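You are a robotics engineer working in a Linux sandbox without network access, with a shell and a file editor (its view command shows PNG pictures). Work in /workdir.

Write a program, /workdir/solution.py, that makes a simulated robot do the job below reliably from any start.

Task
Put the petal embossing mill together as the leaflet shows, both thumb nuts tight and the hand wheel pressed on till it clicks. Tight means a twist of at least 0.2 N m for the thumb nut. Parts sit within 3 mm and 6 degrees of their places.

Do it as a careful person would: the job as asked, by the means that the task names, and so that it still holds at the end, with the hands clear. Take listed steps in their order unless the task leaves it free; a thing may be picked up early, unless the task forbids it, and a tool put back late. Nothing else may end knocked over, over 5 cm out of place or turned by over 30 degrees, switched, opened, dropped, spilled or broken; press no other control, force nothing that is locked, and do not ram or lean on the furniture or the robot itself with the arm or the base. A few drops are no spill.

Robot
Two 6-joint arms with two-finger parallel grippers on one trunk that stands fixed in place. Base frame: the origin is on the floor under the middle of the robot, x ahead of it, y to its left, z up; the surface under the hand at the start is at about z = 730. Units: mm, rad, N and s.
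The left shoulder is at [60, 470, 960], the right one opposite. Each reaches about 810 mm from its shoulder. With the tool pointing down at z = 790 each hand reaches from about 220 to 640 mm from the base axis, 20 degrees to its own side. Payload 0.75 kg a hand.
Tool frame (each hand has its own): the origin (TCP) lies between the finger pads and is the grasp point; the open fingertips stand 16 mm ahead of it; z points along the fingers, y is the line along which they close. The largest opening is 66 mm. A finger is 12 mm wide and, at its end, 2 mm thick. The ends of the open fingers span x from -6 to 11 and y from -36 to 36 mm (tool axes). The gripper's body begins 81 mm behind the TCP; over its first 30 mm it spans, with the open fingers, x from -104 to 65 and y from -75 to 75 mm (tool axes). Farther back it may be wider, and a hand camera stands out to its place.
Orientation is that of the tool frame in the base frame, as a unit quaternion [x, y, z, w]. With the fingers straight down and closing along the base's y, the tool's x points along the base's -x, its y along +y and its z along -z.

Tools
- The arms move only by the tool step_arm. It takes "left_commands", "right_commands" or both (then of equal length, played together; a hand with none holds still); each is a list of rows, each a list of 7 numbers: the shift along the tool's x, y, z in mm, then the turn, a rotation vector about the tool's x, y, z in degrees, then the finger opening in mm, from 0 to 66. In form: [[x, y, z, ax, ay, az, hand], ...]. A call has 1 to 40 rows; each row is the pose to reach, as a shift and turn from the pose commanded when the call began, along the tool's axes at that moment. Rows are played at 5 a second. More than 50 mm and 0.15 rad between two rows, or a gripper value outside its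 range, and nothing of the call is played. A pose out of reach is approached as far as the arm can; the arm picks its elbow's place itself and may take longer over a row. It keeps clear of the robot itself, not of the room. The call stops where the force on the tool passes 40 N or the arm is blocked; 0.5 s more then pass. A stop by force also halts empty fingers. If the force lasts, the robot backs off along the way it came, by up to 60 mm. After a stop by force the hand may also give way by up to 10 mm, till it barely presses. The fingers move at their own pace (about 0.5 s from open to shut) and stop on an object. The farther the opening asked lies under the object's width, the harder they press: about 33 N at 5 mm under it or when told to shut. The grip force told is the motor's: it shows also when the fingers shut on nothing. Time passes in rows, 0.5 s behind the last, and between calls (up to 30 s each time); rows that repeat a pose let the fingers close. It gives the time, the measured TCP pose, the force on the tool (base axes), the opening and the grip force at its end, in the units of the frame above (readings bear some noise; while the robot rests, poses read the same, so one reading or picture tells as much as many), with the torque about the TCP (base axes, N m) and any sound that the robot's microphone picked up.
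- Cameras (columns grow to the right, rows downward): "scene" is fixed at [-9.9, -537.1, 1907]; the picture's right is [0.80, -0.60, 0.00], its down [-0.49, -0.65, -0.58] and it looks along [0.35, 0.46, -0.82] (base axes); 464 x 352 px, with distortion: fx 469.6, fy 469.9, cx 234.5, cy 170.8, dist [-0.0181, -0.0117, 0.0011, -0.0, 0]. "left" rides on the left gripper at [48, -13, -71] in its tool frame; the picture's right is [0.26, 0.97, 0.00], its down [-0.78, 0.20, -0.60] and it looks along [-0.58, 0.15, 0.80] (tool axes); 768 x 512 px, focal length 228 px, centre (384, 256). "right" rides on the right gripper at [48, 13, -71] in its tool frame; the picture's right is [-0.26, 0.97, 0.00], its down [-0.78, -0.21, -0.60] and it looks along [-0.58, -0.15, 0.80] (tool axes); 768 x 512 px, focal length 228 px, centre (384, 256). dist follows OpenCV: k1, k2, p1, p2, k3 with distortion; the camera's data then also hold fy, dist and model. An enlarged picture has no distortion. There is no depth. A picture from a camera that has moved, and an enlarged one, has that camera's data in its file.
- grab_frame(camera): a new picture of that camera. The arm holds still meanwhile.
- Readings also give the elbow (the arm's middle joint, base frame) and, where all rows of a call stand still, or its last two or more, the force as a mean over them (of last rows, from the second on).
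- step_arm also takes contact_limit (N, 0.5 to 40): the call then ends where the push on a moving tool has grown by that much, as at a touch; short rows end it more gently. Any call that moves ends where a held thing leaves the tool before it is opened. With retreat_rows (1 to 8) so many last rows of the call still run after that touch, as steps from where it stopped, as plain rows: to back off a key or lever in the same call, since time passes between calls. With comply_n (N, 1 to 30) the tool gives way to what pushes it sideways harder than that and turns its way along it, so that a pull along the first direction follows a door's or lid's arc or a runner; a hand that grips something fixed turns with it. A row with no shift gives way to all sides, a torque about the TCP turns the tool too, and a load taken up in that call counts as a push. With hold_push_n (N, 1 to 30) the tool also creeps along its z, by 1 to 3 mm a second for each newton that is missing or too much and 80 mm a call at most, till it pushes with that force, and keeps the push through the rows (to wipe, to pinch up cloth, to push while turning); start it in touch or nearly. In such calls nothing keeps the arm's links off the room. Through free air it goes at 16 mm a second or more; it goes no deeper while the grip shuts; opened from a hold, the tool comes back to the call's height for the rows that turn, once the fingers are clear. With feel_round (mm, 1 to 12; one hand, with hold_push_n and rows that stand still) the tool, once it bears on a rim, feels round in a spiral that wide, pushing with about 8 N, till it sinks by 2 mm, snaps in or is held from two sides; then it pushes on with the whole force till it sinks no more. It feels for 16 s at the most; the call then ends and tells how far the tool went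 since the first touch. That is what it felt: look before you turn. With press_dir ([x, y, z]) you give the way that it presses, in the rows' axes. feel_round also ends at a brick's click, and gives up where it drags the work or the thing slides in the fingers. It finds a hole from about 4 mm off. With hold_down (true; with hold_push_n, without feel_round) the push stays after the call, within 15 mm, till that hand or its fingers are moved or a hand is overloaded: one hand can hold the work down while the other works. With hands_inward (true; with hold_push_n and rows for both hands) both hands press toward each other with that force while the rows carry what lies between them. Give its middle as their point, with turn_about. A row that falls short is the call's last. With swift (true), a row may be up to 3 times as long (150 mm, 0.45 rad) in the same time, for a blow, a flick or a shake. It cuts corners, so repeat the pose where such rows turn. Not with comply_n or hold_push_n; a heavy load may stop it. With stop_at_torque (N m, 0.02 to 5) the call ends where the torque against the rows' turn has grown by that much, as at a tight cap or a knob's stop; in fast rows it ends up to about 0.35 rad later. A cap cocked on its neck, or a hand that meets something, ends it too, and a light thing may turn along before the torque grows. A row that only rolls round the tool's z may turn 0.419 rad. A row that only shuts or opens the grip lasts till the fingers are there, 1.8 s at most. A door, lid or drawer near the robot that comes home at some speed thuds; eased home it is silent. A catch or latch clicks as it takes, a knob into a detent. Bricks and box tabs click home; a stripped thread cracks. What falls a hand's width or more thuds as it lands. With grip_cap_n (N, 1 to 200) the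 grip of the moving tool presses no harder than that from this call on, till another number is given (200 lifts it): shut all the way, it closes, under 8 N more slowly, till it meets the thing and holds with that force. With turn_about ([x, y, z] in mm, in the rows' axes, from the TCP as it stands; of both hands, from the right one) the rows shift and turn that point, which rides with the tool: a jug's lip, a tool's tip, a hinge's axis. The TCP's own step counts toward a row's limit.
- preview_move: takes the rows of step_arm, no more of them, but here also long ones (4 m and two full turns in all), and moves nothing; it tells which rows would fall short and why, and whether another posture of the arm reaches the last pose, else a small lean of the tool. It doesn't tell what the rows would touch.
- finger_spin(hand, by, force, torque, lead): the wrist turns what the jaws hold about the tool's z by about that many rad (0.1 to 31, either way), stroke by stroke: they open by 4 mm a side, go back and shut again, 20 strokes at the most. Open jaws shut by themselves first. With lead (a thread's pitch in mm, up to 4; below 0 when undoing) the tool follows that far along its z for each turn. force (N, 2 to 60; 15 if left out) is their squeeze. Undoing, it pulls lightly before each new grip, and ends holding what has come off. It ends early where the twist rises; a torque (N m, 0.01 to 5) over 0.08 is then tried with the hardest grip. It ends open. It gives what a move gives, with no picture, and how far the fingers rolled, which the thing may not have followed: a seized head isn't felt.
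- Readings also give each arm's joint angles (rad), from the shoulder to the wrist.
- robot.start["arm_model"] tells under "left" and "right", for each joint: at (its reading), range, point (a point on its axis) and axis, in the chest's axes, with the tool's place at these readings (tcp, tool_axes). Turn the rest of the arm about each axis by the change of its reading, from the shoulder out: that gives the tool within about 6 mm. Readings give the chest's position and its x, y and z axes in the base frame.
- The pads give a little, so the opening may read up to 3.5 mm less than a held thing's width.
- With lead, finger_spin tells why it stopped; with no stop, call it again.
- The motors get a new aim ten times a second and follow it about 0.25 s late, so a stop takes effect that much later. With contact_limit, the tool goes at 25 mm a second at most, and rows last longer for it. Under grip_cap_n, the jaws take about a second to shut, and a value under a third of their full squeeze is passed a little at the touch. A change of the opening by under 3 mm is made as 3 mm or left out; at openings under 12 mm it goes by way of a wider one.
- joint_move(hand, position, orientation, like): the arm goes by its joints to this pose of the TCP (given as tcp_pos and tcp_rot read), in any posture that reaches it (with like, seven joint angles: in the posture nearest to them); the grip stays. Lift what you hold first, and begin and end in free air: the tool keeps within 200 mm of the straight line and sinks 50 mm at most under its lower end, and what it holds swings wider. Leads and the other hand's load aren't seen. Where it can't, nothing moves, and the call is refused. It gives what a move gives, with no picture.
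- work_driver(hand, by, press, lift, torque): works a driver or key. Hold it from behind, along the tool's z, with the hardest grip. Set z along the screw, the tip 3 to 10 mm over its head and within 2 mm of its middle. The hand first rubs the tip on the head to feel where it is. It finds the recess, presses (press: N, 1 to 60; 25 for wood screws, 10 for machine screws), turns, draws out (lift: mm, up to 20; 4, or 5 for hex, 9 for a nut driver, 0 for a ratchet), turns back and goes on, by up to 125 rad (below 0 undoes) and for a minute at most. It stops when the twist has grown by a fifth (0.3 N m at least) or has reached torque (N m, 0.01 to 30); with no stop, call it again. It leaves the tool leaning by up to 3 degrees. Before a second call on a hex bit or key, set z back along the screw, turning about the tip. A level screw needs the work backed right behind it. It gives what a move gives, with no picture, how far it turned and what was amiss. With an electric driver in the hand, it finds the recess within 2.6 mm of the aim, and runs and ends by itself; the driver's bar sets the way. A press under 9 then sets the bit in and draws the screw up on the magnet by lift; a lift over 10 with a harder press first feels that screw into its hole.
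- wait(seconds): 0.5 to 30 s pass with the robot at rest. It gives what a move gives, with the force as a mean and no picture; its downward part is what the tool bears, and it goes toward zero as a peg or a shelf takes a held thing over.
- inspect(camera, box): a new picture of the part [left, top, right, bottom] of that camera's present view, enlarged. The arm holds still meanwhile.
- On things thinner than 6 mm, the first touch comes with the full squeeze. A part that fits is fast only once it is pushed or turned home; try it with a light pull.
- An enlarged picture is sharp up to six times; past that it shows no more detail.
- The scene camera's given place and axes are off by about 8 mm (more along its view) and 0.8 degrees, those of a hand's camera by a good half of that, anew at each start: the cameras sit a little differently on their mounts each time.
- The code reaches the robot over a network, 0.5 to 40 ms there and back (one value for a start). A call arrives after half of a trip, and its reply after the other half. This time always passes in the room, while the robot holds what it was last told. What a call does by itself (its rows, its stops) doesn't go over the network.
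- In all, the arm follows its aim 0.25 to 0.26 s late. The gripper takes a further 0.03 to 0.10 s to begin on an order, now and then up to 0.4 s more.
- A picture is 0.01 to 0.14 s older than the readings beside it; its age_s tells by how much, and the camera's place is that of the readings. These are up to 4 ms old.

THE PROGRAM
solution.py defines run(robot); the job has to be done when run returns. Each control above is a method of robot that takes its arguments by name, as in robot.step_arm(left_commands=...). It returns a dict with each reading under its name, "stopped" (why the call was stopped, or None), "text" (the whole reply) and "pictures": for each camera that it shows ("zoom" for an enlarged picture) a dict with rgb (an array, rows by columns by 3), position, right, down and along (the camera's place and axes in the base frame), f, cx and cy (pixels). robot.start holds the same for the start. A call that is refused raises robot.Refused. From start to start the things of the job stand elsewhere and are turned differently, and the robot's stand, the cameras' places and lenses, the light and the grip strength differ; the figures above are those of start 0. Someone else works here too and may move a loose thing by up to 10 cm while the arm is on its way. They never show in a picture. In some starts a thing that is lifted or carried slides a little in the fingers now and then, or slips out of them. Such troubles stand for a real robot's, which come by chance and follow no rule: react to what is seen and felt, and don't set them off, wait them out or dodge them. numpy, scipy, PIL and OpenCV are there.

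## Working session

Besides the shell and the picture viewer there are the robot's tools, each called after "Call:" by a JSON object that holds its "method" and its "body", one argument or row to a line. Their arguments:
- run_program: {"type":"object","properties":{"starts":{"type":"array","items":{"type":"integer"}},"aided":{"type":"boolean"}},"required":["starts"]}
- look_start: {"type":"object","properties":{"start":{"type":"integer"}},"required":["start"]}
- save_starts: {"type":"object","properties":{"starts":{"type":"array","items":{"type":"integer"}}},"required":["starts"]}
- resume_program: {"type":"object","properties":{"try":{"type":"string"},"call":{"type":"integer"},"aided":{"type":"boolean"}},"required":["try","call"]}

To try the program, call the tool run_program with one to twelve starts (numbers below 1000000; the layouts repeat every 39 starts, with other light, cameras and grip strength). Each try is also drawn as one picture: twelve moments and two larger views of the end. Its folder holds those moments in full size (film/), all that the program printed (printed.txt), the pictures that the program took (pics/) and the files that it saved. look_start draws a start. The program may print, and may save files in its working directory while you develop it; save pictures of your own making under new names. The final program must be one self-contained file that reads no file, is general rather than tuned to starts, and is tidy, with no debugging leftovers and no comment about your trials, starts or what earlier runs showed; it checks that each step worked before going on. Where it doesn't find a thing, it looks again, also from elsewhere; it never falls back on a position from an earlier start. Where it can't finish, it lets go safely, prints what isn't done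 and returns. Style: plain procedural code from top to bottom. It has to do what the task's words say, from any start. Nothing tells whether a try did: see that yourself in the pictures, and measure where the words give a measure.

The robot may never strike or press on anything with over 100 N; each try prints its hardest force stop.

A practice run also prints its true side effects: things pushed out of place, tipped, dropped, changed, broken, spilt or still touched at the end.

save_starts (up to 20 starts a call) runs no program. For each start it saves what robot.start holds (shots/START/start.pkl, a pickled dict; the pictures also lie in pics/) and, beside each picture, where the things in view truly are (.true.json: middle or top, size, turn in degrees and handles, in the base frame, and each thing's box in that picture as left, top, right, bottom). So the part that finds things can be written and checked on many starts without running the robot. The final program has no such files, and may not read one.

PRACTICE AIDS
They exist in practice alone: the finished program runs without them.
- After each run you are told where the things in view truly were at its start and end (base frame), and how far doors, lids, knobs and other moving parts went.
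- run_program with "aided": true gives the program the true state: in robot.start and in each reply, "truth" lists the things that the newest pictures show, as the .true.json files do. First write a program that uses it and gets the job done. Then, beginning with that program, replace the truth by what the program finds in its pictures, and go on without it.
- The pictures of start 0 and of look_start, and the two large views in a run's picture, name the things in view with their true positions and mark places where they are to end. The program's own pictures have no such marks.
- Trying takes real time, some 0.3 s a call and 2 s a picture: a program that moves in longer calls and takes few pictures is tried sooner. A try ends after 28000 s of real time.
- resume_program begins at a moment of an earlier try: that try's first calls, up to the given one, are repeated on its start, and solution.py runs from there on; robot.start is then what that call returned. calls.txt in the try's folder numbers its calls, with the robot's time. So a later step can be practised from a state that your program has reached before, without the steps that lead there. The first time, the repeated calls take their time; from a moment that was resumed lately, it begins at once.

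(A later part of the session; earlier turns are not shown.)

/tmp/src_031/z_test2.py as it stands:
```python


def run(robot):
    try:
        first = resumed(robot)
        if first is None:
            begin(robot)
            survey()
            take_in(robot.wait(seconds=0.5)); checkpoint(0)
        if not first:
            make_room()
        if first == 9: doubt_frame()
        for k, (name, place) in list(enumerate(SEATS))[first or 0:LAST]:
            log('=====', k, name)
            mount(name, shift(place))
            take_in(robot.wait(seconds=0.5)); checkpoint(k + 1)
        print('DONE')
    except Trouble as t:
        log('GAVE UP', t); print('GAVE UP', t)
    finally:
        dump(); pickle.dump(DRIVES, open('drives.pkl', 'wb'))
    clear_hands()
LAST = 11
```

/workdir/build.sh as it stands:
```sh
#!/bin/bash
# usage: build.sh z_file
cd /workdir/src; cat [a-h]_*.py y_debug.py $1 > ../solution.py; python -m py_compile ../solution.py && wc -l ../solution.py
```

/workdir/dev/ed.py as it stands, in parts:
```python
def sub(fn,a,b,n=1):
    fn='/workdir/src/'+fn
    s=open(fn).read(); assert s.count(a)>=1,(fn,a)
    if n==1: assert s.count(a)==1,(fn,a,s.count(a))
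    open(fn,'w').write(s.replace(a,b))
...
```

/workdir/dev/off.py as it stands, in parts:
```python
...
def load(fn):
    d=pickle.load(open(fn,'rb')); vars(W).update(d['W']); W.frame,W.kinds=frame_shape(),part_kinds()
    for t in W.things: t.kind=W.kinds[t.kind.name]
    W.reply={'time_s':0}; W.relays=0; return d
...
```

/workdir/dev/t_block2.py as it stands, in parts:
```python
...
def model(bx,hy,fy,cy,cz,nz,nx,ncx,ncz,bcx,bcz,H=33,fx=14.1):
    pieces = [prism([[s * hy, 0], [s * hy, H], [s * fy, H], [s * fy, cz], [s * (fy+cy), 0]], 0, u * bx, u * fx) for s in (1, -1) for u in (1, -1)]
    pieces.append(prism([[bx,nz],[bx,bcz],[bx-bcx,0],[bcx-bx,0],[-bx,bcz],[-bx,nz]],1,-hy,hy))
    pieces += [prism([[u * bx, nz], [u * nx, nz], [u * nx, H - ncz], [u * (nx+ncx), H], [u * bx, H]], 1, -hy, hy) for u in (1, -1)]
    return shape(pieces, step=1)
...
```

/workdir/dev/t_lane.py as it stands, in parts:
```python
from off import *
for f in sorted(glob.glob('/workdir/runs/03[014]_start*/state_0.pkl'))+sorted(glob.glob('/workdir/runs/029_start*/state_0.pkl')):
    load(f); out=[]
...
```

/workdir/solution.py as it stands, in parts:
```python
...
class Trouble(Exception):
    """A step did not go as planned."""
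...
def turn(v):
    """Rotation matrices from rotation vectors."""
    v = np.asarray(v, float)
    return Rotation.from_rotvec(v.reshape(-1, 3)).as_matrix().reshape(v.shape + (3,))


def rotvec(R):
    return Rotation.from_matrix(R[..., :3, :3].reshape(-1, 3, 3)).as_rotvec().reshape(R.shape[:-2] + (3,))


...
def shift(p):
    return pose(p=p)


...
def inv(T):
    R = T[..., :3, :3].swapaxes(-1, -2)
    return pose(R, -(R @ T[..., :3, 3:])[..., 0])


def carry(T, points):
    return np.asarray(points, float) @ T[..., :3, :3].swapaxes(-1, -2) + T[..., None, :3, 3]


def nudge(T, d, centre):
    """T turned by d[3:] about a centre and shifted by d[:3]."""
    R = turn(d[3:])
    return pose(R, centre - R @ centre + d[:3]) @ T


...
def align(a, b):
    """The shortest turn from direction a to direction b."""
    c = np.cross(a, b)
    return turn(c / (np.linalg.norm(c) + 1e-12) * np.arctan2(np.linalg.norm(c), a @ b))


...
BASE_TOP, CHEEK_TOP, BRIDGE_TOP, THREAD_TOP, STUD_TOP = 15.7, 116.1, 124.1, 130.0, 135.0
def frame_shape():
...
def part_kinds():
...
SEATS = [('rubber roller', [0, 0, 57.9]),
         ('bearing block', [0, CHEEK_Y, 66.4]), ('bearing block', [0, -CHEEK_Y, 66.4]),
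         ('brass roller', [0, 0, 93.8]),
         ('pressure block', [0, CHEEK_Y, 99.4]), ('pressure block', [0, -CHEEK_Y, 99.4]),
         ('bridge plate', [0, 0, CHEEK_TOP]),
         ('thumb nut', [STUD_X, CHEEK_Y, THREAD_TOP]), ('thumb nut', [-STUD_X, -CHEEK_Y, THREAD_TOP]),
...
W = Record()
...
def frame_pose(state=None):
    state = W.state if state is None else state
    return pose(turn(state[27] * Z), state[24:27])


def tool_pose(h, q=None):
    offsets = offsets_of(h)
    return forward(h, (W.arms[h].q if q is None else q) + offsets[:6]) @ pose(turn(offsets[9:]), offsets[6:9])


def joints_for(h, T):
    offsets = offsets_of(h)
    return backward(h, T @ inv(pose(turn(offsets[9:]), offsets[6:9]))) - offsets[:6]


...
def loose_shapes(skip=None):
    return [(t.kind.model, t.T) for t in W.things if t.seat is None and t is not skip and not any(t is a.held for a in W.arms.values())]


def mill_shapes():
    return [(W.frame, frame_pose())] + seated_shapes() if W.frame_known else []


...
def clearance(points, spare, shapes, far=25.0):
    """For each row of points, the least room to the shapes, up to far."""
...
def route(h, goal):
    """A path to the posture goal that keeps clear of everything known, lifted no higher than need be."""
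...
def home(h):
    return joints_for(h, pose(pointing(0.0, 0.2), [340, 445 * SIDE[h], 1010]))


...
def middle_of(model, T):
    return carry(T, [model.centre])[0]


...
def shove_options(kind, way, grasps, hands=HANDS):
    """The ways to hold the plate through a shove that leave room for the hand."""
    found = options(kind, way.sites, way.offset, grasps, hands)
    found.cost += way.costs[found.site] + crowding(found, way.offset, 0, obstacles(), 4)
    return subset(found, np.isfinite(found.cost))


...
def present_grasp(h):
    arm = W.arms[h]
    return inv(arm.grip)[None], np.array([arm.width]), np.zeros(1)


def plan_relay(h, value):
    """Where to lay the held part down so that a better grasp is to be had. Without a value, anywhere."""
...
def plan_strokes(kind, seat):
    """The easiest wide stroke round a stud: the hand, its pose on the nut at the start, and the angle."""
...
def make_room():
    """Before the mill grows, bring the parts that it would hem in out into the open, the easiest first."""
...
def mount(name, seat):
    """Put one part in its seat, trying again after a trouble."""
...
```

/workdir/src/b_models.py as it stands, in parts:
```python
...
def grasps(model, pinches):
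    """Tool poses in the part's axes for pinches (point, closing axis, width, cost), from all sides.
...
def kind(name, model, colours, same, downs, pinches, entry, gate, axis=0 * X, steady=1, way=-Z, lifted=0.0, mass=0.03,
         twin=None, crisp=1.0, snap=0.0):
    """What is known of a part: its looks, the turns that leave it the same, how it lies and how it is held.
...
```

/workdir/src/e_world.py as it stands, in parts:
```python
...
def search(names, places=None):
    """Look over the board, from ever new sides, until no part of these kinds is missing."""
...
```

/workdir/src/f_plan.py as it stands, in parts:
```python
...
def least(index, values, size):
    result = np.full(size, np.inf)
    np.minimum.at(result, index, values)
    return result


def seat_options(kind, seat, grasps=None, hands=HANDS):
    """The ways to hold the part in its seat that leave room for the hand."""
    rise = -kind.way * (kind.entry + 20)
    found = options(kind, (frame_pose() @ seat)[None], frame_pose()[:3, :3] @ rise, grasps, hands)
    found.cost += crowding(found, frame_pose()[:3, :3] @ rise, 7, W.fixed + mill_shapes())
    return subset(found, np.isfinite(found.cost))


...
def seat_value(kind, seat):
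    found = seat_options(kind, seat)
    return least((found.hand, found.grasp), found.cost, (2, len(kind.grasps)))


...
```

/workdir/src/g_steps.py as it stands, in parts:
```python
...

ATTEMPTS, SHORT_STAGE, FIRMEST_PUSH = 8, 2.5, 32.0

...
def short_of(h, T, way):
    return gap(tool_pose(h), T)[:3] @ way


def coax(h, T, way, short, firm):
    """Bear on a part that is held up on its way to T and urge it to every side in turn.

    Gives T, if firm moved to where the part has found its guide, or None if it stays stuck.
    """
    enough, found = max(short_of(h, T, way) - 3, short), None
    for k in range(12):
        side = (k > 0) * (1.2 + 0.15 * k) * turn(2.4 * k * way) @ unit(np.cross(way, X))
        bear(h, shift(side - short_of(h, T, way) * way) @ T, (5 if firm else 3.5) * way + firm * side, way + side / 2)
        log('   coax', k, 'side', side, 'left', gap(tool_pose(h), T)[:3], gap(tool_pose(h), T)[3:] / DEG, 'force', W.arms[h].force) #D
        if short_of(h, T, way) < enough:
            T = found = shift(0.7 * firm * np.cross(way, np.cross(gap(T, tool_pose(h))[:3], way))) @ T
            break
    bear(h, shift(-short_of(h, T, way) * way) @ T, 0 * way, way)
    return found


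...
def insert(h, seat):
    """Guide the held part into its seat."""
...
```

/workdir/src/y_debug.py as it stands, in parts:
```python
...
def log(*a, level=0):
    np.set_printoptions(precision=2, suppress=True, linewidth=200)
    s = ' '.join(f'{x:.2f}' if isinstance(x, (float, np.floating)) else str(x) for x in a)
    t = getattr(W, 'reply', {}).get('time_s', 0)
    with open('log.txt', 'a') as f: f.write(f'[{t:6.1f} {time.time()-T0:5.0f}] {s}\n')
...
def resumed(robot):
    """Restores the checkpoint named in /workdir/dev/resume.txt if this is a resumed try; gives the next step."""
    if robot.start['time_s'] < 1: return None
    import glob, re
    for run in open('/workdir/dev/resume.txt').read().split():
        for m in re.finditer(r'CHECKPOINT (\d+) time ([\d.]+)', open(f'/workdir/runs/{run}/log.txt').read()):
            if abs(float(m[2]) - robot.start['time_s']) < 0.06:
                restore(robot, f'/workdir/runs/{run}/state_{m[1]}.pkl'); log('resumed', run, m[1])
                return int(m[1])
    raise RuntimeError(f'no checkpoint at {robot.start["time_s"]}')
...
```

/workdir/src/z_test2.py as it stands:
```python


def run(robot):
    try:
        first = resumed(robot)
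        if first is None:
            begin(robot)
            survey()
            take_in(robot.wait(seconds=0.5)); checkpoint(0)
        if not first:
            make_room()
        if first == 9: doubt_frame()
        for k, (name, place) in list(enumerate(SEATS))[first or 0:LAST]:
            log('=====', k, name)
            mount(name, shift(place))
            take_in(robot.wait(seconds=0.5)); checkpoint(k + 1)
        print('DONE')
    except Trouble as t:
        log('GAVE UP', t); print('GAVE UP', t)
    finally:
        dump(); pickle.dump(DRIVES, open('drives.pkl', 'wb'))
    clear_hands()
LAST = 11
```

```bash
cd /workdir; sed -n 225,275p runs/035_start36/log.txt | grep -v "frame \|settle" | cut -c1-165 | sed 's/the force on the tool passed.*//' ; echo; sed -n 724,759p runs/035_start121/log.txt | grep -v "show\|arrive" | cut -c1-175
```

```text
[ 252.9   425]   off pinch 1.56
[ 254.8   428]    arrive [ 0.59 -0.77 -0.51] [-0.19  0.14 -0.15]
[ 256.3   431]    arrive [-0.8  -0.02 -0.12] [0.19 0.09 0.04]
[ 257.9   433]    arrive [-0.17 -0.11 -1.55] [-0.02  0.01  0.14]
[ 259.4   435]    arrive [-0.12  0.64  1.96] [ 0.3  -0.06  0.06]
[ 260.9   437]    arrive [ 0.65 -0.39 -0.45] [0.07 0.16 0.01]
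[ 261.7   438]    advance [ 0.   0.  -2.5] miss [0.46 0.1  1.13] [ 0.3   0.36 -0.19] force [4.3 9.  4.1]
[ 262.4   440]    advance [ 0.   0.  -2.5] miss [ 0.37  0.3  -1.12] [ 0.22  0.44 -0.08] force [-0.1 -0.6  5. ]
[ 263.1   441]    advance [ 0.    0.   -5.72] miss [-0.61  0.63  0.39] [ 0.35  0.35 -0.1 ] force [-0.2 -1.5  3.6]
[ 263.8   443]    advance [ 0.    0.   -5.72] miss [-0.68  0.64  0.21] [ 0.47  0.35 -0.12] force [ -5.2 -13.8   4. ]
[ 264.5   444]    advance [ 0.    0.   -5.72] miss [-0.89  0.71  0.4 ] [ 0.51  0.31 -0.1 ] force [ -4.  -11.    4.4]
[ 265.2   446]    advance [ 0.    0.   -5.72] miss [-0.87  0.32 -1.84] [ 0.4   0.44 -0.08] force [ -4.6 -13.9   6.3]
[ 265.9   447]    advance [ 0.    0.   -5.72] miss [-0.76 -0.1  -7.03] [0.07 0.67 0.11] force [-0.9 -0.7  8.1]
[ 266.7   449]    coax 0 side [0. 0. 0.] left [ -1.03   0.73 -21.58] [ 0.25 -0.04 -0.25] force [ 7.3 12.2  4.2]
[ 268.1   452]    advance [ 0.    0.   -5.92] miss [-0.52  0.06 -4.73] [-0.07  0.23 -0.02] force [-0.6  0.3  7.2]
[ 268.8   453]    coax 0 side [0. 0. 0.] left [ -0.27   0.27 -19.23] [ 0.07 -0.   -0.13] force [ -5.2 -15.3   5.5]
[ 269.6   455]    coax 1 side [-0.91  1.    0.  ] left [ -0.24   0.1  -17.93] [ 0.08 -0.03  0.01] force [ -5.5 -22.8   4.6]
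[ 270.3   457]    coax 2 side [ 1.49 -0.13  0.  ] left [ -0.61   0.45 -13.08] [ 0.09 -0.69 -0.15] force [ -8.2 -11.3   4.7]
[ 271.7   461]    advance [ 0.    0.   -5.18] miss [-0.21 -0.82 -4.49] [-0.06  0.16 -0.11] force [-1.3  3.   5.9]
[ 272.4   463]    coax 0 side [0. 0. 0.] left [ -0.02  -0.58 -11.52] [-0.11  0.19 -0.03] force [-0.5 -3.7  4. ]
[ 273.2   464]    coax 1 side [-0.91  1.    0.  ] left [ 0.32 -0.21 -9.05] [ 0.09 -0.21  0.3 ] force [ -6.  -22.8   3.9]
[ 274.6   467]    advance [ 0.    0.   -5.54] miss [-0.4  -0.47 -4.49] [0.1  0.24 0.05] force [-1.9  0.2  6.6]
[ 275.3   469]    coax 0 side [0. 0. 0.] left [-0.34  0.14 -3.04] [ 0.22 -0.12 -0.29] force [ 6.2 10.8  4.7]
[ 276.8   471]    advance [ 0.    0.   -5.95] miss [-0.07 -0.85 -5.83] [ 0.02  0.14 -0.13] force [ -9.5 -17.9   7.7]
[ 277.5   473]    coax 0 side [0. 0. 0.] left [-0.04 -0.9  -2.93] [ 0.02  0.14 -0.14] force [0.6 0.4 7.5]
[ 278.2   474]    coax 1 side [-0.91  1.    0.  ] left [ 0.08 -0.78 -2.75] [ 0.07  0.15 -0.07] force [ -6.9 -24.1   7.4]
[ 278.9   476]    coax 2 side [ 1.49 -0.13  0.  ] left [-0.18 -0.96 -2.61] [ 0.06  0.15 -0.17] force [ 1.4 14.9  8.9]
[ 279.7   478]    coax 3 side [-1.31 -1.    0.  ] left [ 0.19  0.35 -3.12] [-0.07 -0.05 -0.22] force [17.4 30.9 -6.6]
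[ 280.5   480]    coax 4 side [0.31 1.77 0.  ] left [-0.09 -0.76 -2.87] [-0.04 -0.39  0.09] force [-10.2 -22.6   7. ]
[ 281.3   482]    coax 5 side [ 1.05 -1.65  0.  ] left [-0.08  0.29 -2.92] [-0.02 -0.06 -0.34] force [11.6 30.9 -5.9]
[ 282.0   484]    coax 6 side [-2.03  0.55  0.  ] left [ 0.17  0.12 -2.85] [-0.11 -0.02 -0.3 ] force [6.4 5.9 7.1]
[ 282.8   486]    coax 7 side [2.   1.04 0.  ] left [-0.35 -0.65 -2.49] [ 0.5  -0.25 -0.22] force [-14.4 -25.7   7.4]
[ 284.0   488] stopped stopped (right hand): 
[ 285.7   492] stopped stopped in row 3 (right hand): 
[ 286.4   494] TROUBLE the right arm was stopped: stopped in row 3 (right hand): 
[ 287.4   496] back out [ 0.  0. 30.] [145.62 501.39 285.54 229.71 286.2  357.06 156.91 397.69 306.91 224.18 274.42 589.36 123.15 346.97 180.5  310.6  119.04 351.34 
[ 288.6   498] stopped stopped in row 3 (right hand): 
[ 289.3   500]   off pinch 1.56
[ 289.3   500] bring 3.45 tool z [ 0.8  -0.01 -0.6 ] x [-0.6  0.  -0.8] q [ 1.15  1.15  0.69 -0.95  1.09  1.51]
[ 291.9   509]   show 60 v64 grip 0.85
[ 291.9   509]  grip 0.85 True [ 1.48 -0.02  0.86] [0.09 0.76 0.5 ] opening 17.80
[ 291.9   509]   show 61 v64 aim
[ 291.9   509]   off pinch 1.31
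[ 293.2   512] stopped stopped in row 2 (right hand): 
[ 295.6   517] TROUBLE the right arm was stopped: stopped in row 2 (right hand): 
[ 296.6   519]   off pinch 1.31
[ 296.6   519] bring 3.23 tool z [ 0.81 -0.02 -0.59] x [-0.59  0.   -0.81] q [ 1.16  1.14  0.71 -0.96  1.1   1.53]

[ 964.1  1704]   stroke -179.35 miss [-0.22 -0.06 -0.63] [ 0.08 -0.04 -0.65] F [15.3, -8.4, -0.1] M [0.05, 0.45, 0.06] twist 0.06 24.10 None
[ 972.4  1714]  nut at [ 18.73  62.42 124.8 ] turned -1975.06 miss [-0.22 -0.75 -0.6 ] [ 0.04  0.05 -0.2 ]
[ 973.5  1718]   closed 24.10 [ 5.2 -3.3 -3.2] [ 0.13 -0.06 -0.01]
[ 981.6  1747]   stroke -179.29 miss [ 0.29  0.38 -0.6 ] [-0.02  0.05 -0.71] F [14.2, -7.1, 0.8] M [-0.04, 0.28, 0.11] twist 0.11 24.10 None
[ 989.8  1759]  nut at [ 17.99  61.89 124.46] turned -2154.34 miss [-1.58 -1.51 -0.48] [0.02 0.03 0.08]
[ 992.5  1764]   closed 24.10 [-1.8  1.4  3.4] [0.05 0.05 0.12]
[1001.5  1793] stopped stopped in row 24 (left hand): the held thing left the tool; the commanded pose is now the measured one [-5.   3.8 -0.7] [-0.07 -0.3  -0.09] [ 0.54  0.3
[1006.3  1801] TROUBLE the left arm was stopped: stopped in row 24 (left hand): the held thing left the tool; the commanded pose is now the measured one
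[1006.3  1803] strokes left 0.88 angle -180.00 tool z [ 0.  0. -1.] x [-0.5  -0.86 -0.  ] q [0.54 0.37 1.65 0.01 1.13 1.6 ] [ 0.55  0.38  1.63 -0.    1.14  0.05] [ 0.56  0.37 
[1016.9  1815]  nut at [ 31.11  57.43 124.07] turned 0.00 miss [ -0.28  -0.49 -11.66] [-0.05 -0.32  0.23]
[1019.6  1820]   closed 24.80 [-5.7  4.3  3.9] [-0.31 -0.29  0.06]
[1022.4  1829] stopped stopped in row 10 (left hand): the torque grew by the amount asked; the commanded pose is now the measured one [-3.5  0.8  0.6] [ 0.   -0.03  0.03] [0.5
[1023.1  1831]   stroke -43.71 miss [-2.12 -3.08 -0.08] [  -0.75   -0.22 -136.29] F [-3.5, 0.8, 0.6] M [0.0, -0.03, 0.03] twist 0.03 24.10 stopped in row 10 (left hand): the t
[1026.5  1838]  nut at [ 30.61  57.64 124.16] turned -43.71 miss [-0.58 -0.21 -0.71] [ 0.12 -0.04  0.  ]
[1027.7  1842]   closed 24.50 [12.9 -8.  -0.3] [0.25 0.35 0.08]
[1030.8  1852] stopped stopped in row 10 (left hand): the torque grew by the amount asked; the commanded pose is now the measured one [10.6 -6.   4.6] [ 0.13  0.29 -0.08] [0.5
[1031.5  1855]   stroke -43.50 miss [-9.   -5.35 -0.14] [   0.37    0.2  -136.5 ] F [10.6, -6.0, 4.6] M [0.13, 0.29, -0.08] twist -0.08 24.10 stopped in row 10 (left hand): th
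[1036.1  1864]   frame left 0.53 [ 0.46  1.78 -2.23] [ 0.34  0.26 -1.17] 1.05
[1036.1  1865]  frame seen True
[1036.1  1865]  seat thumb nut 0.95 [ 9.2  -4.77  0.76] [0.24 0.47 0.  ] False True
[1043.1  1874]   frame left 0.73 [ 6.04 -2.05  0.64] [-0.18  0.06 -3.79] 142.91
[1043.1  1874]   frame left 0.73 [ 6.05 -2.05  0.64] [-0.18  0.05 -3.79] 13.77
[1043.1  1875]  frame seen True
[1043.1  1875]  seat thumb nut 0.84 [0.16 0.64 1.04] [-0.11 -0.26 -0.  ] True True
[1044.9  1876] CHECKPOINT 8 time 1044.90
```

```bash
cd /workdir; cat > /tmp/bringstat.py <<'EOF'
import re,glob,numpy as np
rows=[]
for f in sorted(glob.glob('/workdir/runs/03[0145]_start*/log.txt'))+sorted(glob.glob('/workdir/runs/029_start*/log.txt')):
    cur=None; step=''
    for l in open(f):
        if '=====' in l: step=l.split('=====')[1].strip(); cur=None
        m=re.search(r'\] bring ([\d.]+) tool z \[(.*?)\].* q \[(.*?)\]',l)
        if m: cur=dict(run=f.split('/')[3],step=step,cost=float(m[1]),tz=np.array(m[2].split(),float),q=np.array(m[3].split(),float),coax=0,tr='',push=0,fmax=0); rows.append(cur)
        if cur:
            if ' coax ' in l: cur['coax']+=1
            if ' pushed ' in l: cur['push']+=1
            m=re.search(r'force \[(.*?)\]',l)
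            if m: cur['fmax']=max(cur['fmax'],np.linalg.norm(np.array(m[1].split(),float)))
            if 'TROUBLE' in l: cur['tr']=l[23:60]; cur=None
            elif ' seat ' in l or 'direct' in l: cur=None
c=np.array([r['cost'] for r in rows])
for a,b in ((0,.3),(.3,.7),(.7,1.2),(1.2,2),(2,3),(3,99)):
    R=[r for r in rows if a<=r['cost']<b]
    print(a,b,len(R),'coax>5',sum(r['coax']>5 for r in R),'2 pushes',sum(r['push']>1 for r in R),'f>33',sum(r['fmax']>33 for r in R),'trouble',sum(bool(r['tr']) for r in R))
for r in rows:
    if r['coax']>8 or r['push']>1 or r['cost']>2.3: print(r['run'],r['step'],r['cost'],r['tz'],r['q'][1:3],'coax',r['coax'],'push',r['push'],'f %.0f'%r['fmax'],r['tr'])
EOF
python3 /tmp/bringstat.py
```

```text
0 0.3 206 coax>5 12 2 pushes 2 f>33 6 trouble 8
0.3 0.7 184 coax>5 6 2 pushes 1 f>33 4 trouble 2
0.7 1.2 87 coax>5 6 2 pushes 0 f>33 5 trouble 3
1.2 2 109 coax>5 6 2 pushes 0 f>33 3 trouble 2
2 3 19 coax>5 2 2 pushes 0 f>33 2 trouble 0
3 99 8 coax>5 3 2 pushes 0 f>33 3 trouble 2
030_start17 6 bridge plate 0.32 [ 0.01 -0.39 -0.92] [0.78 1.09] coax 16 push 1 f 30 
030_start17 7 thumb nut 0.25 [ 0.06 -0.23 -0.97] [0.68 1.15] coax 12 push 1 f 34 
030_start6 5 pressure block 1.18 [ 0.25  0.01 -0.97] [0.84 0.94] coax 12 push 1 f 32 
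031_start20 2 bearing block 2.05 [ 0.61  0.   -0.79] [1.02 0.81] coax 9 push 1 f 34 
031_start21 2 bearing block 0.53 [ 0.26 -0.   -0.96] [0.78 1.16] coax 15 push 1 f 33 
031_start22 5 pressure block 2.38 [ 0.27  0.   -0.96] [0.86 0.91] coax 0 push 1 f 9 
031_start26 5 pressure block 2.11 [ 0.38 -0.02 -0.93] [0.82 1.01] coax 21 push 1 f 36 
031_start28 1 bearing block 1.52 [ 0.8  0.  -0.6] [0.65 1.72] coax 15 push 1 f 20 
031_start28 2 bearing block 1.96 [ 0.71 -0.01 -0.7 ] [1.04 0.83] coax 10 push 0 f 34 the right arm was stopped: stopped (r
034_start23 3 brass roller 4.82 [ 0.49  0.71 -0.5 ] [0.93 1.21] coax 1 push 1 f 15 
034_start28 1 bearing block 0.54 [ 0.13  0.   -0.99] [0.82 1.07] coax 12 push 1 f 34 
034_start29 3 brass roller 0.29 [ 0.25 -0.26 -0.93] [0.73 1.24] coax 12 push 1 f 29 
034_start30 5 pressure block 2.83 [ 0.5  -0.01 -0.86] [1.   0.71] coax 1 push 1 f 24 
034_start32 5 pressure block 3.01 [ 0.62 -0.   -0.79] [1.02 0.72] coax 0 push 1 f 20 
034_start32 8 thumb nut 0.23 [ 0.35 -0.36 -0.87] [0.7  1.17] coax 12 push 1 f 36 
034_start36 2 bearing block 3.79 [ 0.79 -0.01 -0.61] [1.16 0.66] coax 8 push 1 f 35 
035_start117 3 brass roller 4.39 [ 0.5   0.71 -0.5 ] [0.91 1.22] coax 1 push 1 f 15 
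035_start121 9 hand wheel 0.28 [ 0.28  0.35 -0.9 ] [0.94 0.98] coax 12 push 1 f 31 
035_start122 2 bearing block 0.61 [ 0.39 -0.   -0.92] [0.83 1.09] coax 15 push 1 f 36 
035_start36 2 bearing block 3.69 [ 0.8 -0.  -0.6] [1.16 0.67] coax 15 push 0 f 36 the right arm was stopped: stopped in
035_start36 2 bearing block 3.45 [ 0.8  -0.01 -0.6 ] [1.15 0.69] coax 0 push 0 f 0 the right arm was stopped: stopped in
035_start36 2 bearing block 3.23 [ 0.81 -0.02 -0.59] [1.14 0.71] coax 30 push 1 f 39 
029_start0 3 brass roller 4.59 [ 0.5   0.71 -0.5 ] [0.92 1.21] coax 4 push 1 f 20 
029_start0 5 pressure block 2.66 [ 0.6 -0.  -0.8] [0.97 0.82] coax 0 push 1 f 12 
029_start0 6 bridge plate 2.5 [ 0.   -0.71 -0.7 ] [1.03 0.75] coax 0 push 1 f 17 
029_start10 8 thumb nut 0.06 [ 0.08  0.09 -0.99] [0.67 1.15] coax 12 push 1 f 31 
029_start11 2 bearing block 0.76 [ 0.38  0.   -0.92] [0.89 0.99] coax 12 push 1 f 36 
029_start14 2 bearing block 2.77 [ 0.8  -0.01 -0.6 ] [1.11 0.76] coax 0 push 1 f 21 
029_start14 5 pressure block 1.91 [ 0.96 -0.01 -0.27] [0.89 1.39] coax 18 push 1 f 22 
029_start16 8 thumb nut 0.22 [ 0.26  0.44 -0.86] [0.71 1.18] coax 12 push 1 f 39 
029_start16 9 hand wheel 0.15 [ 0.25  0.26 -0.93] [0.84 1.17] coax 11 push 2 f 37 
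029_start16 9 hand wheel 0.15 [ 0.26  0.25 -0.93] [0.85 1.15] coax 17 push 2 f 35 
029_start18 9 hand wheel 0.28 [ 0.24  0.26 -0.93] [0.94 0.96] coax 15 push 1 f 38 the right arm was stopped: stopped in
029_start19 9 hand wheel 0.99 [ 0.65  0.39 -0.65] [1.05 0.95] coax 9 push 0 f 33 the right arm was stopped: stopped (r
029_start19 9 hand wheel 0.98 [ 0.65  0.39 -0.65] [1.05 0.95] coax 9 push 0 f 37 the right arm was stopped: stopped (r
029_start19 9 hand wheel 1.62 [ 0.83  0.28 -0.48] [1.13 0.91] coax 12 push 1 f 36 the right arm cannot reach there

029_start19 9 hand wheel 1.04 [ 0.65  0.39 -0.66] [1.06 0.93] coax 9 push 1 f 39 
029_start3 4 pressure block 1.44 [ 0.26 -0.   -0.96] [0.79 1.04] coax 12 push 1 f 33 
029_start5 1 bearing block 0.6 [ 0.38  0.01 -0.92] [0.66 1.42] coax 12 push 2 f 31 
```

```bash
cd /workdir; cat > /tmp/e8.py <<'EOF'
import sys; sys.path.insert(0,'/workdir/dev')
from ed import *
sub('f_plan.py','''    found = seat_options(kind, seat)
    return least((found.hand, found.grasp), found.cost, (2, len(kind.grasps)))''','''    """The cost of seating a part for each hand's grasps. Awkwardness weighs more here, since the fit is tight."""
    found = seat_options(kind, seat)
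    return least((found.hand, found.grasp), found.cost + 0.08 * found.cost ** 2, (2, len(kind.grasps)))''')
sub('g_steps.py','''    for k in range(12):
        side''','''    for k in range(12 if short_of(h, T, way) > short + 2 else 4):
        side''')
EOF
python3 /tmp/e8.py; ./build.sh z_test2.py; sed -n 293,345p runs/035_start121/log.txt | grep -v "frame \|settle\|arrive" | cut -c1-150; sed -n 433,470p runs/035_start121/log.txt | grep -v "frame \|settle\|arrive\|advance" | cut -c1-150
```

```text
2222 ../solution.py
[ 398.0   598] ===== 4 pressure block
[ 400.6   603]   show 83 v97 pressur 0.78 0.78
[ 400.6   603] found pressure block [190.71 174.05 739.48] up [ 0. -1.  0.] yaw -139.36
[ 400.6   603] direct pressure block None seat [0.82  inf]
[ 400.6   614] rough 3.50
[ 400.6   614] pick plan left 3.50 rough True width 24.00 tool z [-0.59 -0.15 -0.79] x [ 0.77  0.19 -0.61] q [ 0.81  0.61  2.03  0.7   0.98 -2.6 ]
[ 416.4   632]   show 84 v98 again 0.49 0.49
[ 416.4   632]  seen again [-0.61  0.07 -0.76] [-136.14 -117.33    0.55]
[ 416.4   632] TROUBLE the pressure block lies differently now
[ 416.4   633] direct pressure block None seat [0.82  inf]
[ 416.4   647] rough 3.90
[ 416.4   647] pick plan left 3.90 rough True width 36.00 tool z [-0.5   0.03 -0.87] x [ 0.86 -0.07 -0.5 ] q [ 0.92  0.59  1.96  0.46  1.   -2.61]
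[ 429.9   661]   show 85 v99 again 0.60 0.60
[ 429.9   661]  seen again [-0.38  0.05  0.03] [0.   0.13 0.02]
[ 431.6   664]   show 86 v100 again 0.59 0.59
[ 431.6   664]  seen again [0.19 0.04 0.3 ] [ 0.06 -0.   -0.01]
[ 435.6   670]    advance [-3.01  0.21 -5.19] miss [ 0.01 -0.47 -0.29] [ 0.04  0.12 -0.14] force [ 2.9 -1.2  4.6]
[ 436.3   671]    advance [-3.01  0.21 -5.19] miss [ 0.24 -0.    0.17] [-0.04  0.1  -0.21] force [ 2.1 -2.8  5.2]
[ 437.4   672]  gripped 15.00 of 36.00 33.10
[ 441.4   677] TROUBLE the fingers missed the pressure block
[ 441.4   677] direct pressure block None seat [0.82  inf]
[ 441.4   689] rough 3.91
[ 441.4   689] pick plan left 3.91 rough True width 28.00 tool z [-0.6  -0.12 -0.79] x [ 0.77  0.16 -0.61] q [ 0.82  0.62  2.01  0.67  1.   -2.6 ]
[ 454.8   703]   show 87 v101 again 0.15 0.14
[ 456.0   709]   show 88 v103 pressur 0.41 0.31
[ 456.0   709] TROUBLE the pressure block is not where it was
[ 462.6   719]   show 89 v105 pressur 0.82 0.82
[ 462.6   719] found pressure block [195.4  171.52 739.95] up [ 0.01 -1.    0.  ] yaw 174.83
[ 462.6   719] direct pressure block None seat [0.82  inf]
[ 462.6   720] pick plan left 12.77 rough False width 16.00 tool z [-0.39  0.03 -0.92] x [ 0.92 -0.08 -0.39] q [ 0.96  0.55  2.01  0.4   0.89 -2.55]
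[ 466.4   724]   show 90 v106 again 0.56 0.56
[ 466.4   724]  seen again [ 0.7   1.05 -0.3 ] [179.2  -15.9   -0.13]
[ 466.4   724] TROUBLE the pressure block lies differently now
[ 466.4   724] direct pressure block None seat [0.82  inf]
[ 466.4   725] pick plan left 12.89 rough False width 16.00 tool z [-0.37  0.03 -0.93] x [ 0.92 -0.08 -0.37] q [ 0.96  0.53  2.03  0.39  0.86 -2.54]
[ 468.7   728]   show 91 v107 again 0.59 0.59
[ 468.7   728]  seen again [-0.7   0.05 -0.37] [-0.06  0.36 -0.12]
[ 470.3   731]   show 92 v108 again 0.59 0.59
[ 470.3   731]  seen again [ 0.27 -0.08  0.32] [-0.01 -0.26  0.12]
[ 472.6   734]    advance [-2.24  0.16 -5.56] miss [ 0.09 -0.18  0.23] [-0.01 -0.04 -0.19] force [ 2.4 -2.9  5.6]
[ 473.4   735]    advance [-2.24  0.16 -5.56] miss [ 0.32 -0.26  0.54] [-0.   -0.05 -0.24] force [ 2.2 -1.1  3.8]
[ 474.5   736]  gripped 15.00 of 16.00 32.90
[ 570.2   894] ===== 5 pressure block
[ 570.2   894] direct pressure block None seat [0.84  inf]
[ 570.2   895] pick plan right 4.02 rough False width 19.10 tool z [-0.    0.01 -1.  ] x [-1.   -0.05  0.  ] q [ 0.9   0.68  1.61 -0.04  0.85  0.82]
[ 577.0   903]   show 113 v128 again 0.26 0.06
[ 578.2   907] TROUBLE the pressure block is not where it was
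[ 580.8   912]   show 114 v131 pressur 0.83 0.83
[ 580.8   912] found pressure block [ 251.99 -111.59  747.43] up [-0. -0.  1.] yaw -177.90
[ 580.8   912] direct pressure block None seat [0.84  inf]
[ 580.8   913] pick plan right 4.21 rough False width 19.10 tool z [-0.13 -0.   -0.99] x [-0.99 -0.04  0.13] q [1.04 0.6  1.79 0.1  0.83 0.87]
[ 583.9   917]   show 115 v132 again 0.81 0.81
[ 583.9   917]  seen again [ 0.36 -1.63  0.53] [-1.12 -0.09 -0.19]
[ 585.6   920]   show 116 v133 again 0.77 0.77
[ 585.6   920]  seen again [0.11 0.01 0.2 ] [-0.11 -0.02  0.  ]
[ 589.8   926]  gripped 17.70 of 19.10 33.10
[ 591.5   930]   show 117 v134 grip 0.74
[ 591.5   930]  grip 0.74 True [-1.4  -0.1   0.57] [-0.64 -0.2   0.46] opening 17.70
[ 591.5   930]   off pinch 1.35
[ 591.5   931] relay plan 4.32 [358.55  18.98 739.07] up [-0.  0.  1.]
[ 596.5   941]   show 118 v136 grip 0.73
[ 596.5   941]  grip 0.73 True [-0.04  0.05 -0.17] [0.18 0.12 0.  ] opening 17.70
[ 605.4   957] direct pressure block ('left', np.float64(1.0056888124180818)) seat [0.84  inf]
[ 605.4   957] pick plan left 1.01 rough False width 19.10 tool z [-0. -0. -1.] x [ 0.  1. -0.] q [ 0.99  0.92  1.11 -0.    1.12 -0.56]
[ 614.7   968]   show 119 v137 again 0.82 0.82
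[ 614.7   968]  seen again [-1.63 -0.11 -1.04] [-0.18 -0.2  -0.06]
[ 616.3   971]   show 120 v138 again 0.82 0.82
[ 616.3   971]  seen again [ 0.01 -0.17 -0.21] [-0.08  0.03 -0.  ]
```

```bash
cd /workdir; sed -i 's/^ATTEMPTS, SHORT_STAGE, FIRMEST_PUSH = 8,/ATTEMPTS, SHORT_STAGE, FIRMEST_PUSH = 12,/' src/g_steps.py; ./build.sh z_test2.py; cp solution.py dev/sol_mc.py; cat > dev/t_all.py <<'EOF'
"""Ideal execution of the planner on saved layouts, with random moves by someone else."""
import sys,importlib.util,pickle,glob,time,numpy as np
spec=importlib.util.spec_from_file_location('solution','/workdir/dev/sol_mc.py'); S=importlib.util.module_from_spec(spec); sys.modules['solution']=S; spec.loader.exec_module(S)
from solution import *
np.set_printoptions(precision=1,suppress=True,linewidth=200)
S.log=lambda *a,**k: None; S.show=S.log
seed=int(sys.argv[1]); rng=np.random.default_rng(seed); N=[]
def travel(h,q,alone=True):
    W.arms[W.arms[h].other].q=home(W.arms[h].other); route(h,q); W.arms[h].q=q
def someone(thing):
    for _ in range(50):
        d=turn(rng.uniform(0,7)*Z)@X*rng.uniform(30,100); c=middle_of(thing.kind.model,thing.T)
        T=nudge(thing.T,np.r_[d,0,0,rng.uniform(-.7,.7)],c); x=carry(inv(W.board),[c+d])[0]
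        if abs(x[0])<160 and abs(x[1])<400 and clearance(carry(T[None],thing.kind.model.skin),0,W.holders+mill_shapes()+loose_shapes(thing))[0]>12:
            thing.T=T; return True
def pick(thing,c):
    arm=W.arms[c.h]; arm.fingers=arm.opening=66.; travel(c.h,joints_for(c.h,c.T@shift(-50*Z)))
    if seed and not thing.kind.lifted and not hasattr(thing,'moved'):
        thing.moved=1
        if rng.random()<0.4 and someone(thing): N.append('moved'); raise Trouble('moved')
    arm.held,arm.width=thing,c.final; arm.grip=c.grip if c.rough else inv(c.T)@thing.T; arm.opening=c.final; arm.fingers=0
    arm.q=joints_for(c.h,shift(30*Z)@c.T); N.append(('ROUGH' if c.rough else 'p')+c.h[0]); return c.h
def release(h):
    arm=W.arms[h]; arm.held=None; arm.fingers=arm.opening=min(66,arm.width+9); arm.q=joints_for(h,tool_pose(h)@shift(-50*Z))
def put_down(h,value=None):
    arm=W.arms[h]; W.relays+=1; c=plan_relay(h,value); travel(h,joints_for(h,shift(30*Z)@c.T)); arm.q=joints_for(h,c.T)
    T=shift(-3*Z)@c.T@arm.grip; t=arm.held
    ups=(t.kind.rests[:,None]@t.kind.same)[...,2,:3].reshape(-1,3)@T[:3,:3].T
    if ups[:,2].max()<0.98 and not t.kind.axis.any():
        N.append('HANG'); T=nudge(T,np.r_[0,0,0,rotvec(align(ups[np.argmax(ups[:,2])],Z))],middle_of(t.kind.model,T)); T=shift((W.board[2,3]-carry(T,t.kind.model.corners)[:,2].min())*Z)@T
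    t.T=T; release(h); N.append('down')
def insert(h,seat): W.arms[h].q=joints_for(h,frame_pose()@seat@inv(W.arms[h].grip))
def tighten(thing,seat): plan_strokes(thing.kind,seat); return shift((BRIDGE_TOP-THREAD_TOP)*Z)@seat
def shove(h,thing,ways):
    for way in ways:
        if len(shove_options(W.arms[h].held.kind,way,present_grasp(h),[h]).cost): thing.T=shift(way.offset)@thing.T; N.append('SHOVE'); return True
def forget(thing,T): N.append('FORGET')
vars(S).update(travel=travel,pick=pick,put_down=put_down,insert=insert,let_go=lambda h,p:release(h),check_seat=lambda *a:True,tighten=tighten,
  see_again=lambda t:True,search=lambda *a:True,shove=shove,recover=lambda:None,forget=forget)
files={}
for f in sorted(glob.glob('/workdir/runs/029_start*/state_0.pkl')+glob.glob('/workdir/runs/03*_start*/state_0.pkl')):
    d=pickle.load(open(f,'rb'))['W']
    if len(d['things'])==11 or int(f.split('start')[1].split('/')[0])%39 not in files: files[int(f.split('start')[1].split('/')[0])%39]=f
kinds=part_kinds()
for k in ([int(a) for a in sys.argv[2:]] or sorted(files)):
    vars(W).update(pickle.load(open(files[k],'rb'))['W']); W.frame,W.kinds,W.relays,W.lost_at=frame_shape(),kinds,0,None
    for t in W.things: t.kind=kinds[t.kind.name]
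    t0=time.time(); out=[]
    try:
        N.clear(); make_room(); out.append('room:'+','.join(N))
        for i,(name,place) in enumerate(SEATS):
            N.clear()
            if not any(t.kind.name==name and t.seat is None for t in W.things): W.things.append(Record(kind=kinds[name],T=np.eye(4),seat=shift(place))); continue
            mount(name,shift(place))
            if N.count('down')>1 or any(n[0].isupper() for n in N): out.append(f'{i}:'+','.join(N))
            elif 'down' in N: out.append(f'{i}r')
    except Trouble as e: out.append(f'FAIL {i} {e} '+','.join(N[:12]))
    print(k,'%.0fs'%(time.time()-t0),' '.join(out),flush=True)
EOF
cd dev; (OMP_NUM_THREADS=1 OPENBLAS_NUM_THREADS=1 nohup python3 t_all.py 0 > /tmp/all0.txt 2>&1 &); (OMP_NUM_THREADS=1 OPENBLAS_NUM_THREADS=1 nohup python3 t_all.py 1 > /tmp/all1.txt 2>&1 &) ; sleep 420; cat /tmp/all0.txt /tmp/all1.txt
```

```text
2222 ../solution.py
0 20s room:ROUGHr,down 1r 3r
1 26s room: 2r 3r 5r 10r
2 55s room:ROUGHr,down,ROUGHl,down 4r
3 23s room:ROUGHr,down
4 55s room:ROUGHl,down 4r 5r
5 61s room:pl,SHOVE,down
6 20s room:
7 19s room:
8 41s room:ROUGHr,down
9 20s room:
10 31s room:pr,down 2:pr,down,pr,down,pr 5r
11 26s room: 2r 3r 5r 7r
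0 22s room:ROUGHr,down 1r 2r 3r
1 28s room: 2r 3r 10r
2 63s room:moved,ROUGHl,down,ROUGHl,down
3 23s room:ROUGHr,down
4 59s room:moved 4:pl,down,pl,down,pl 5r
5 62s room:pl,SHOVE,down
6 23s room: 1r
7 23s room:
8 41s room:ROUGHr,down
9 28s room: 4:moved,ROUGHl,down,pl
```

```bash
cd /workdir; ps aux | grep t_all | head; echo; wc -l /tmp/all0.txt /tmp/all1.txt; grep -c . /tmp/all0.txt; grep -i -E "fail|Traceback" /tmp/all0.txt /tmp/all1.txt | head; tail -n 5 /tmp/all0.txt; tail -n 5 /tmp/all1.txt; wc -l src/*.py
```

```text
agent    11680  0.0  0.0   4320  2664 ?        S    19:35   0:00 grep t_all

 13 /tmp/all0.txt
 11 /tmp/all1.txt
 24 total
13
8 41s room:ROUGHr,down
9 20s room:
10 31s room:pr,down 2:pr,down,pr,down,pr 5r
11 26s room: 2r 3r 5r 7r
12 23s room:
6 23s room: 1r
7 23s room:
8 41s room:ROUGHr,down
9 28s room: 4:moved,ROUGHl,down,pl
10 45s room:moved 2:pr,down,pr,down,pr
   152 src/a_geom.py
   258 src/b_models.py
   184 src/c_vision.py
   302 src/d_motion.py
   425 src/e_world.py
   273 src/f_plan.py
   434 src/g_steps.py
   117 src/h_finish.py
    54 src/y_debug.py
    40 src/z_exp10.py
    26 src/z_exp11.py
    45 src/z_exp12.py
    38 src/z_exp4.py
    41 src/z_exp5.py
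    39 src/z_exp6.py
    65 src/z_exp7.py
    45 src/z_exp8.py
    26 src/z_exp9.py
    16 src/z_final.py
    23 src/z_test1.py
    23 src/z_test2.py
    23 src/z_test3.py
  2649 total
```

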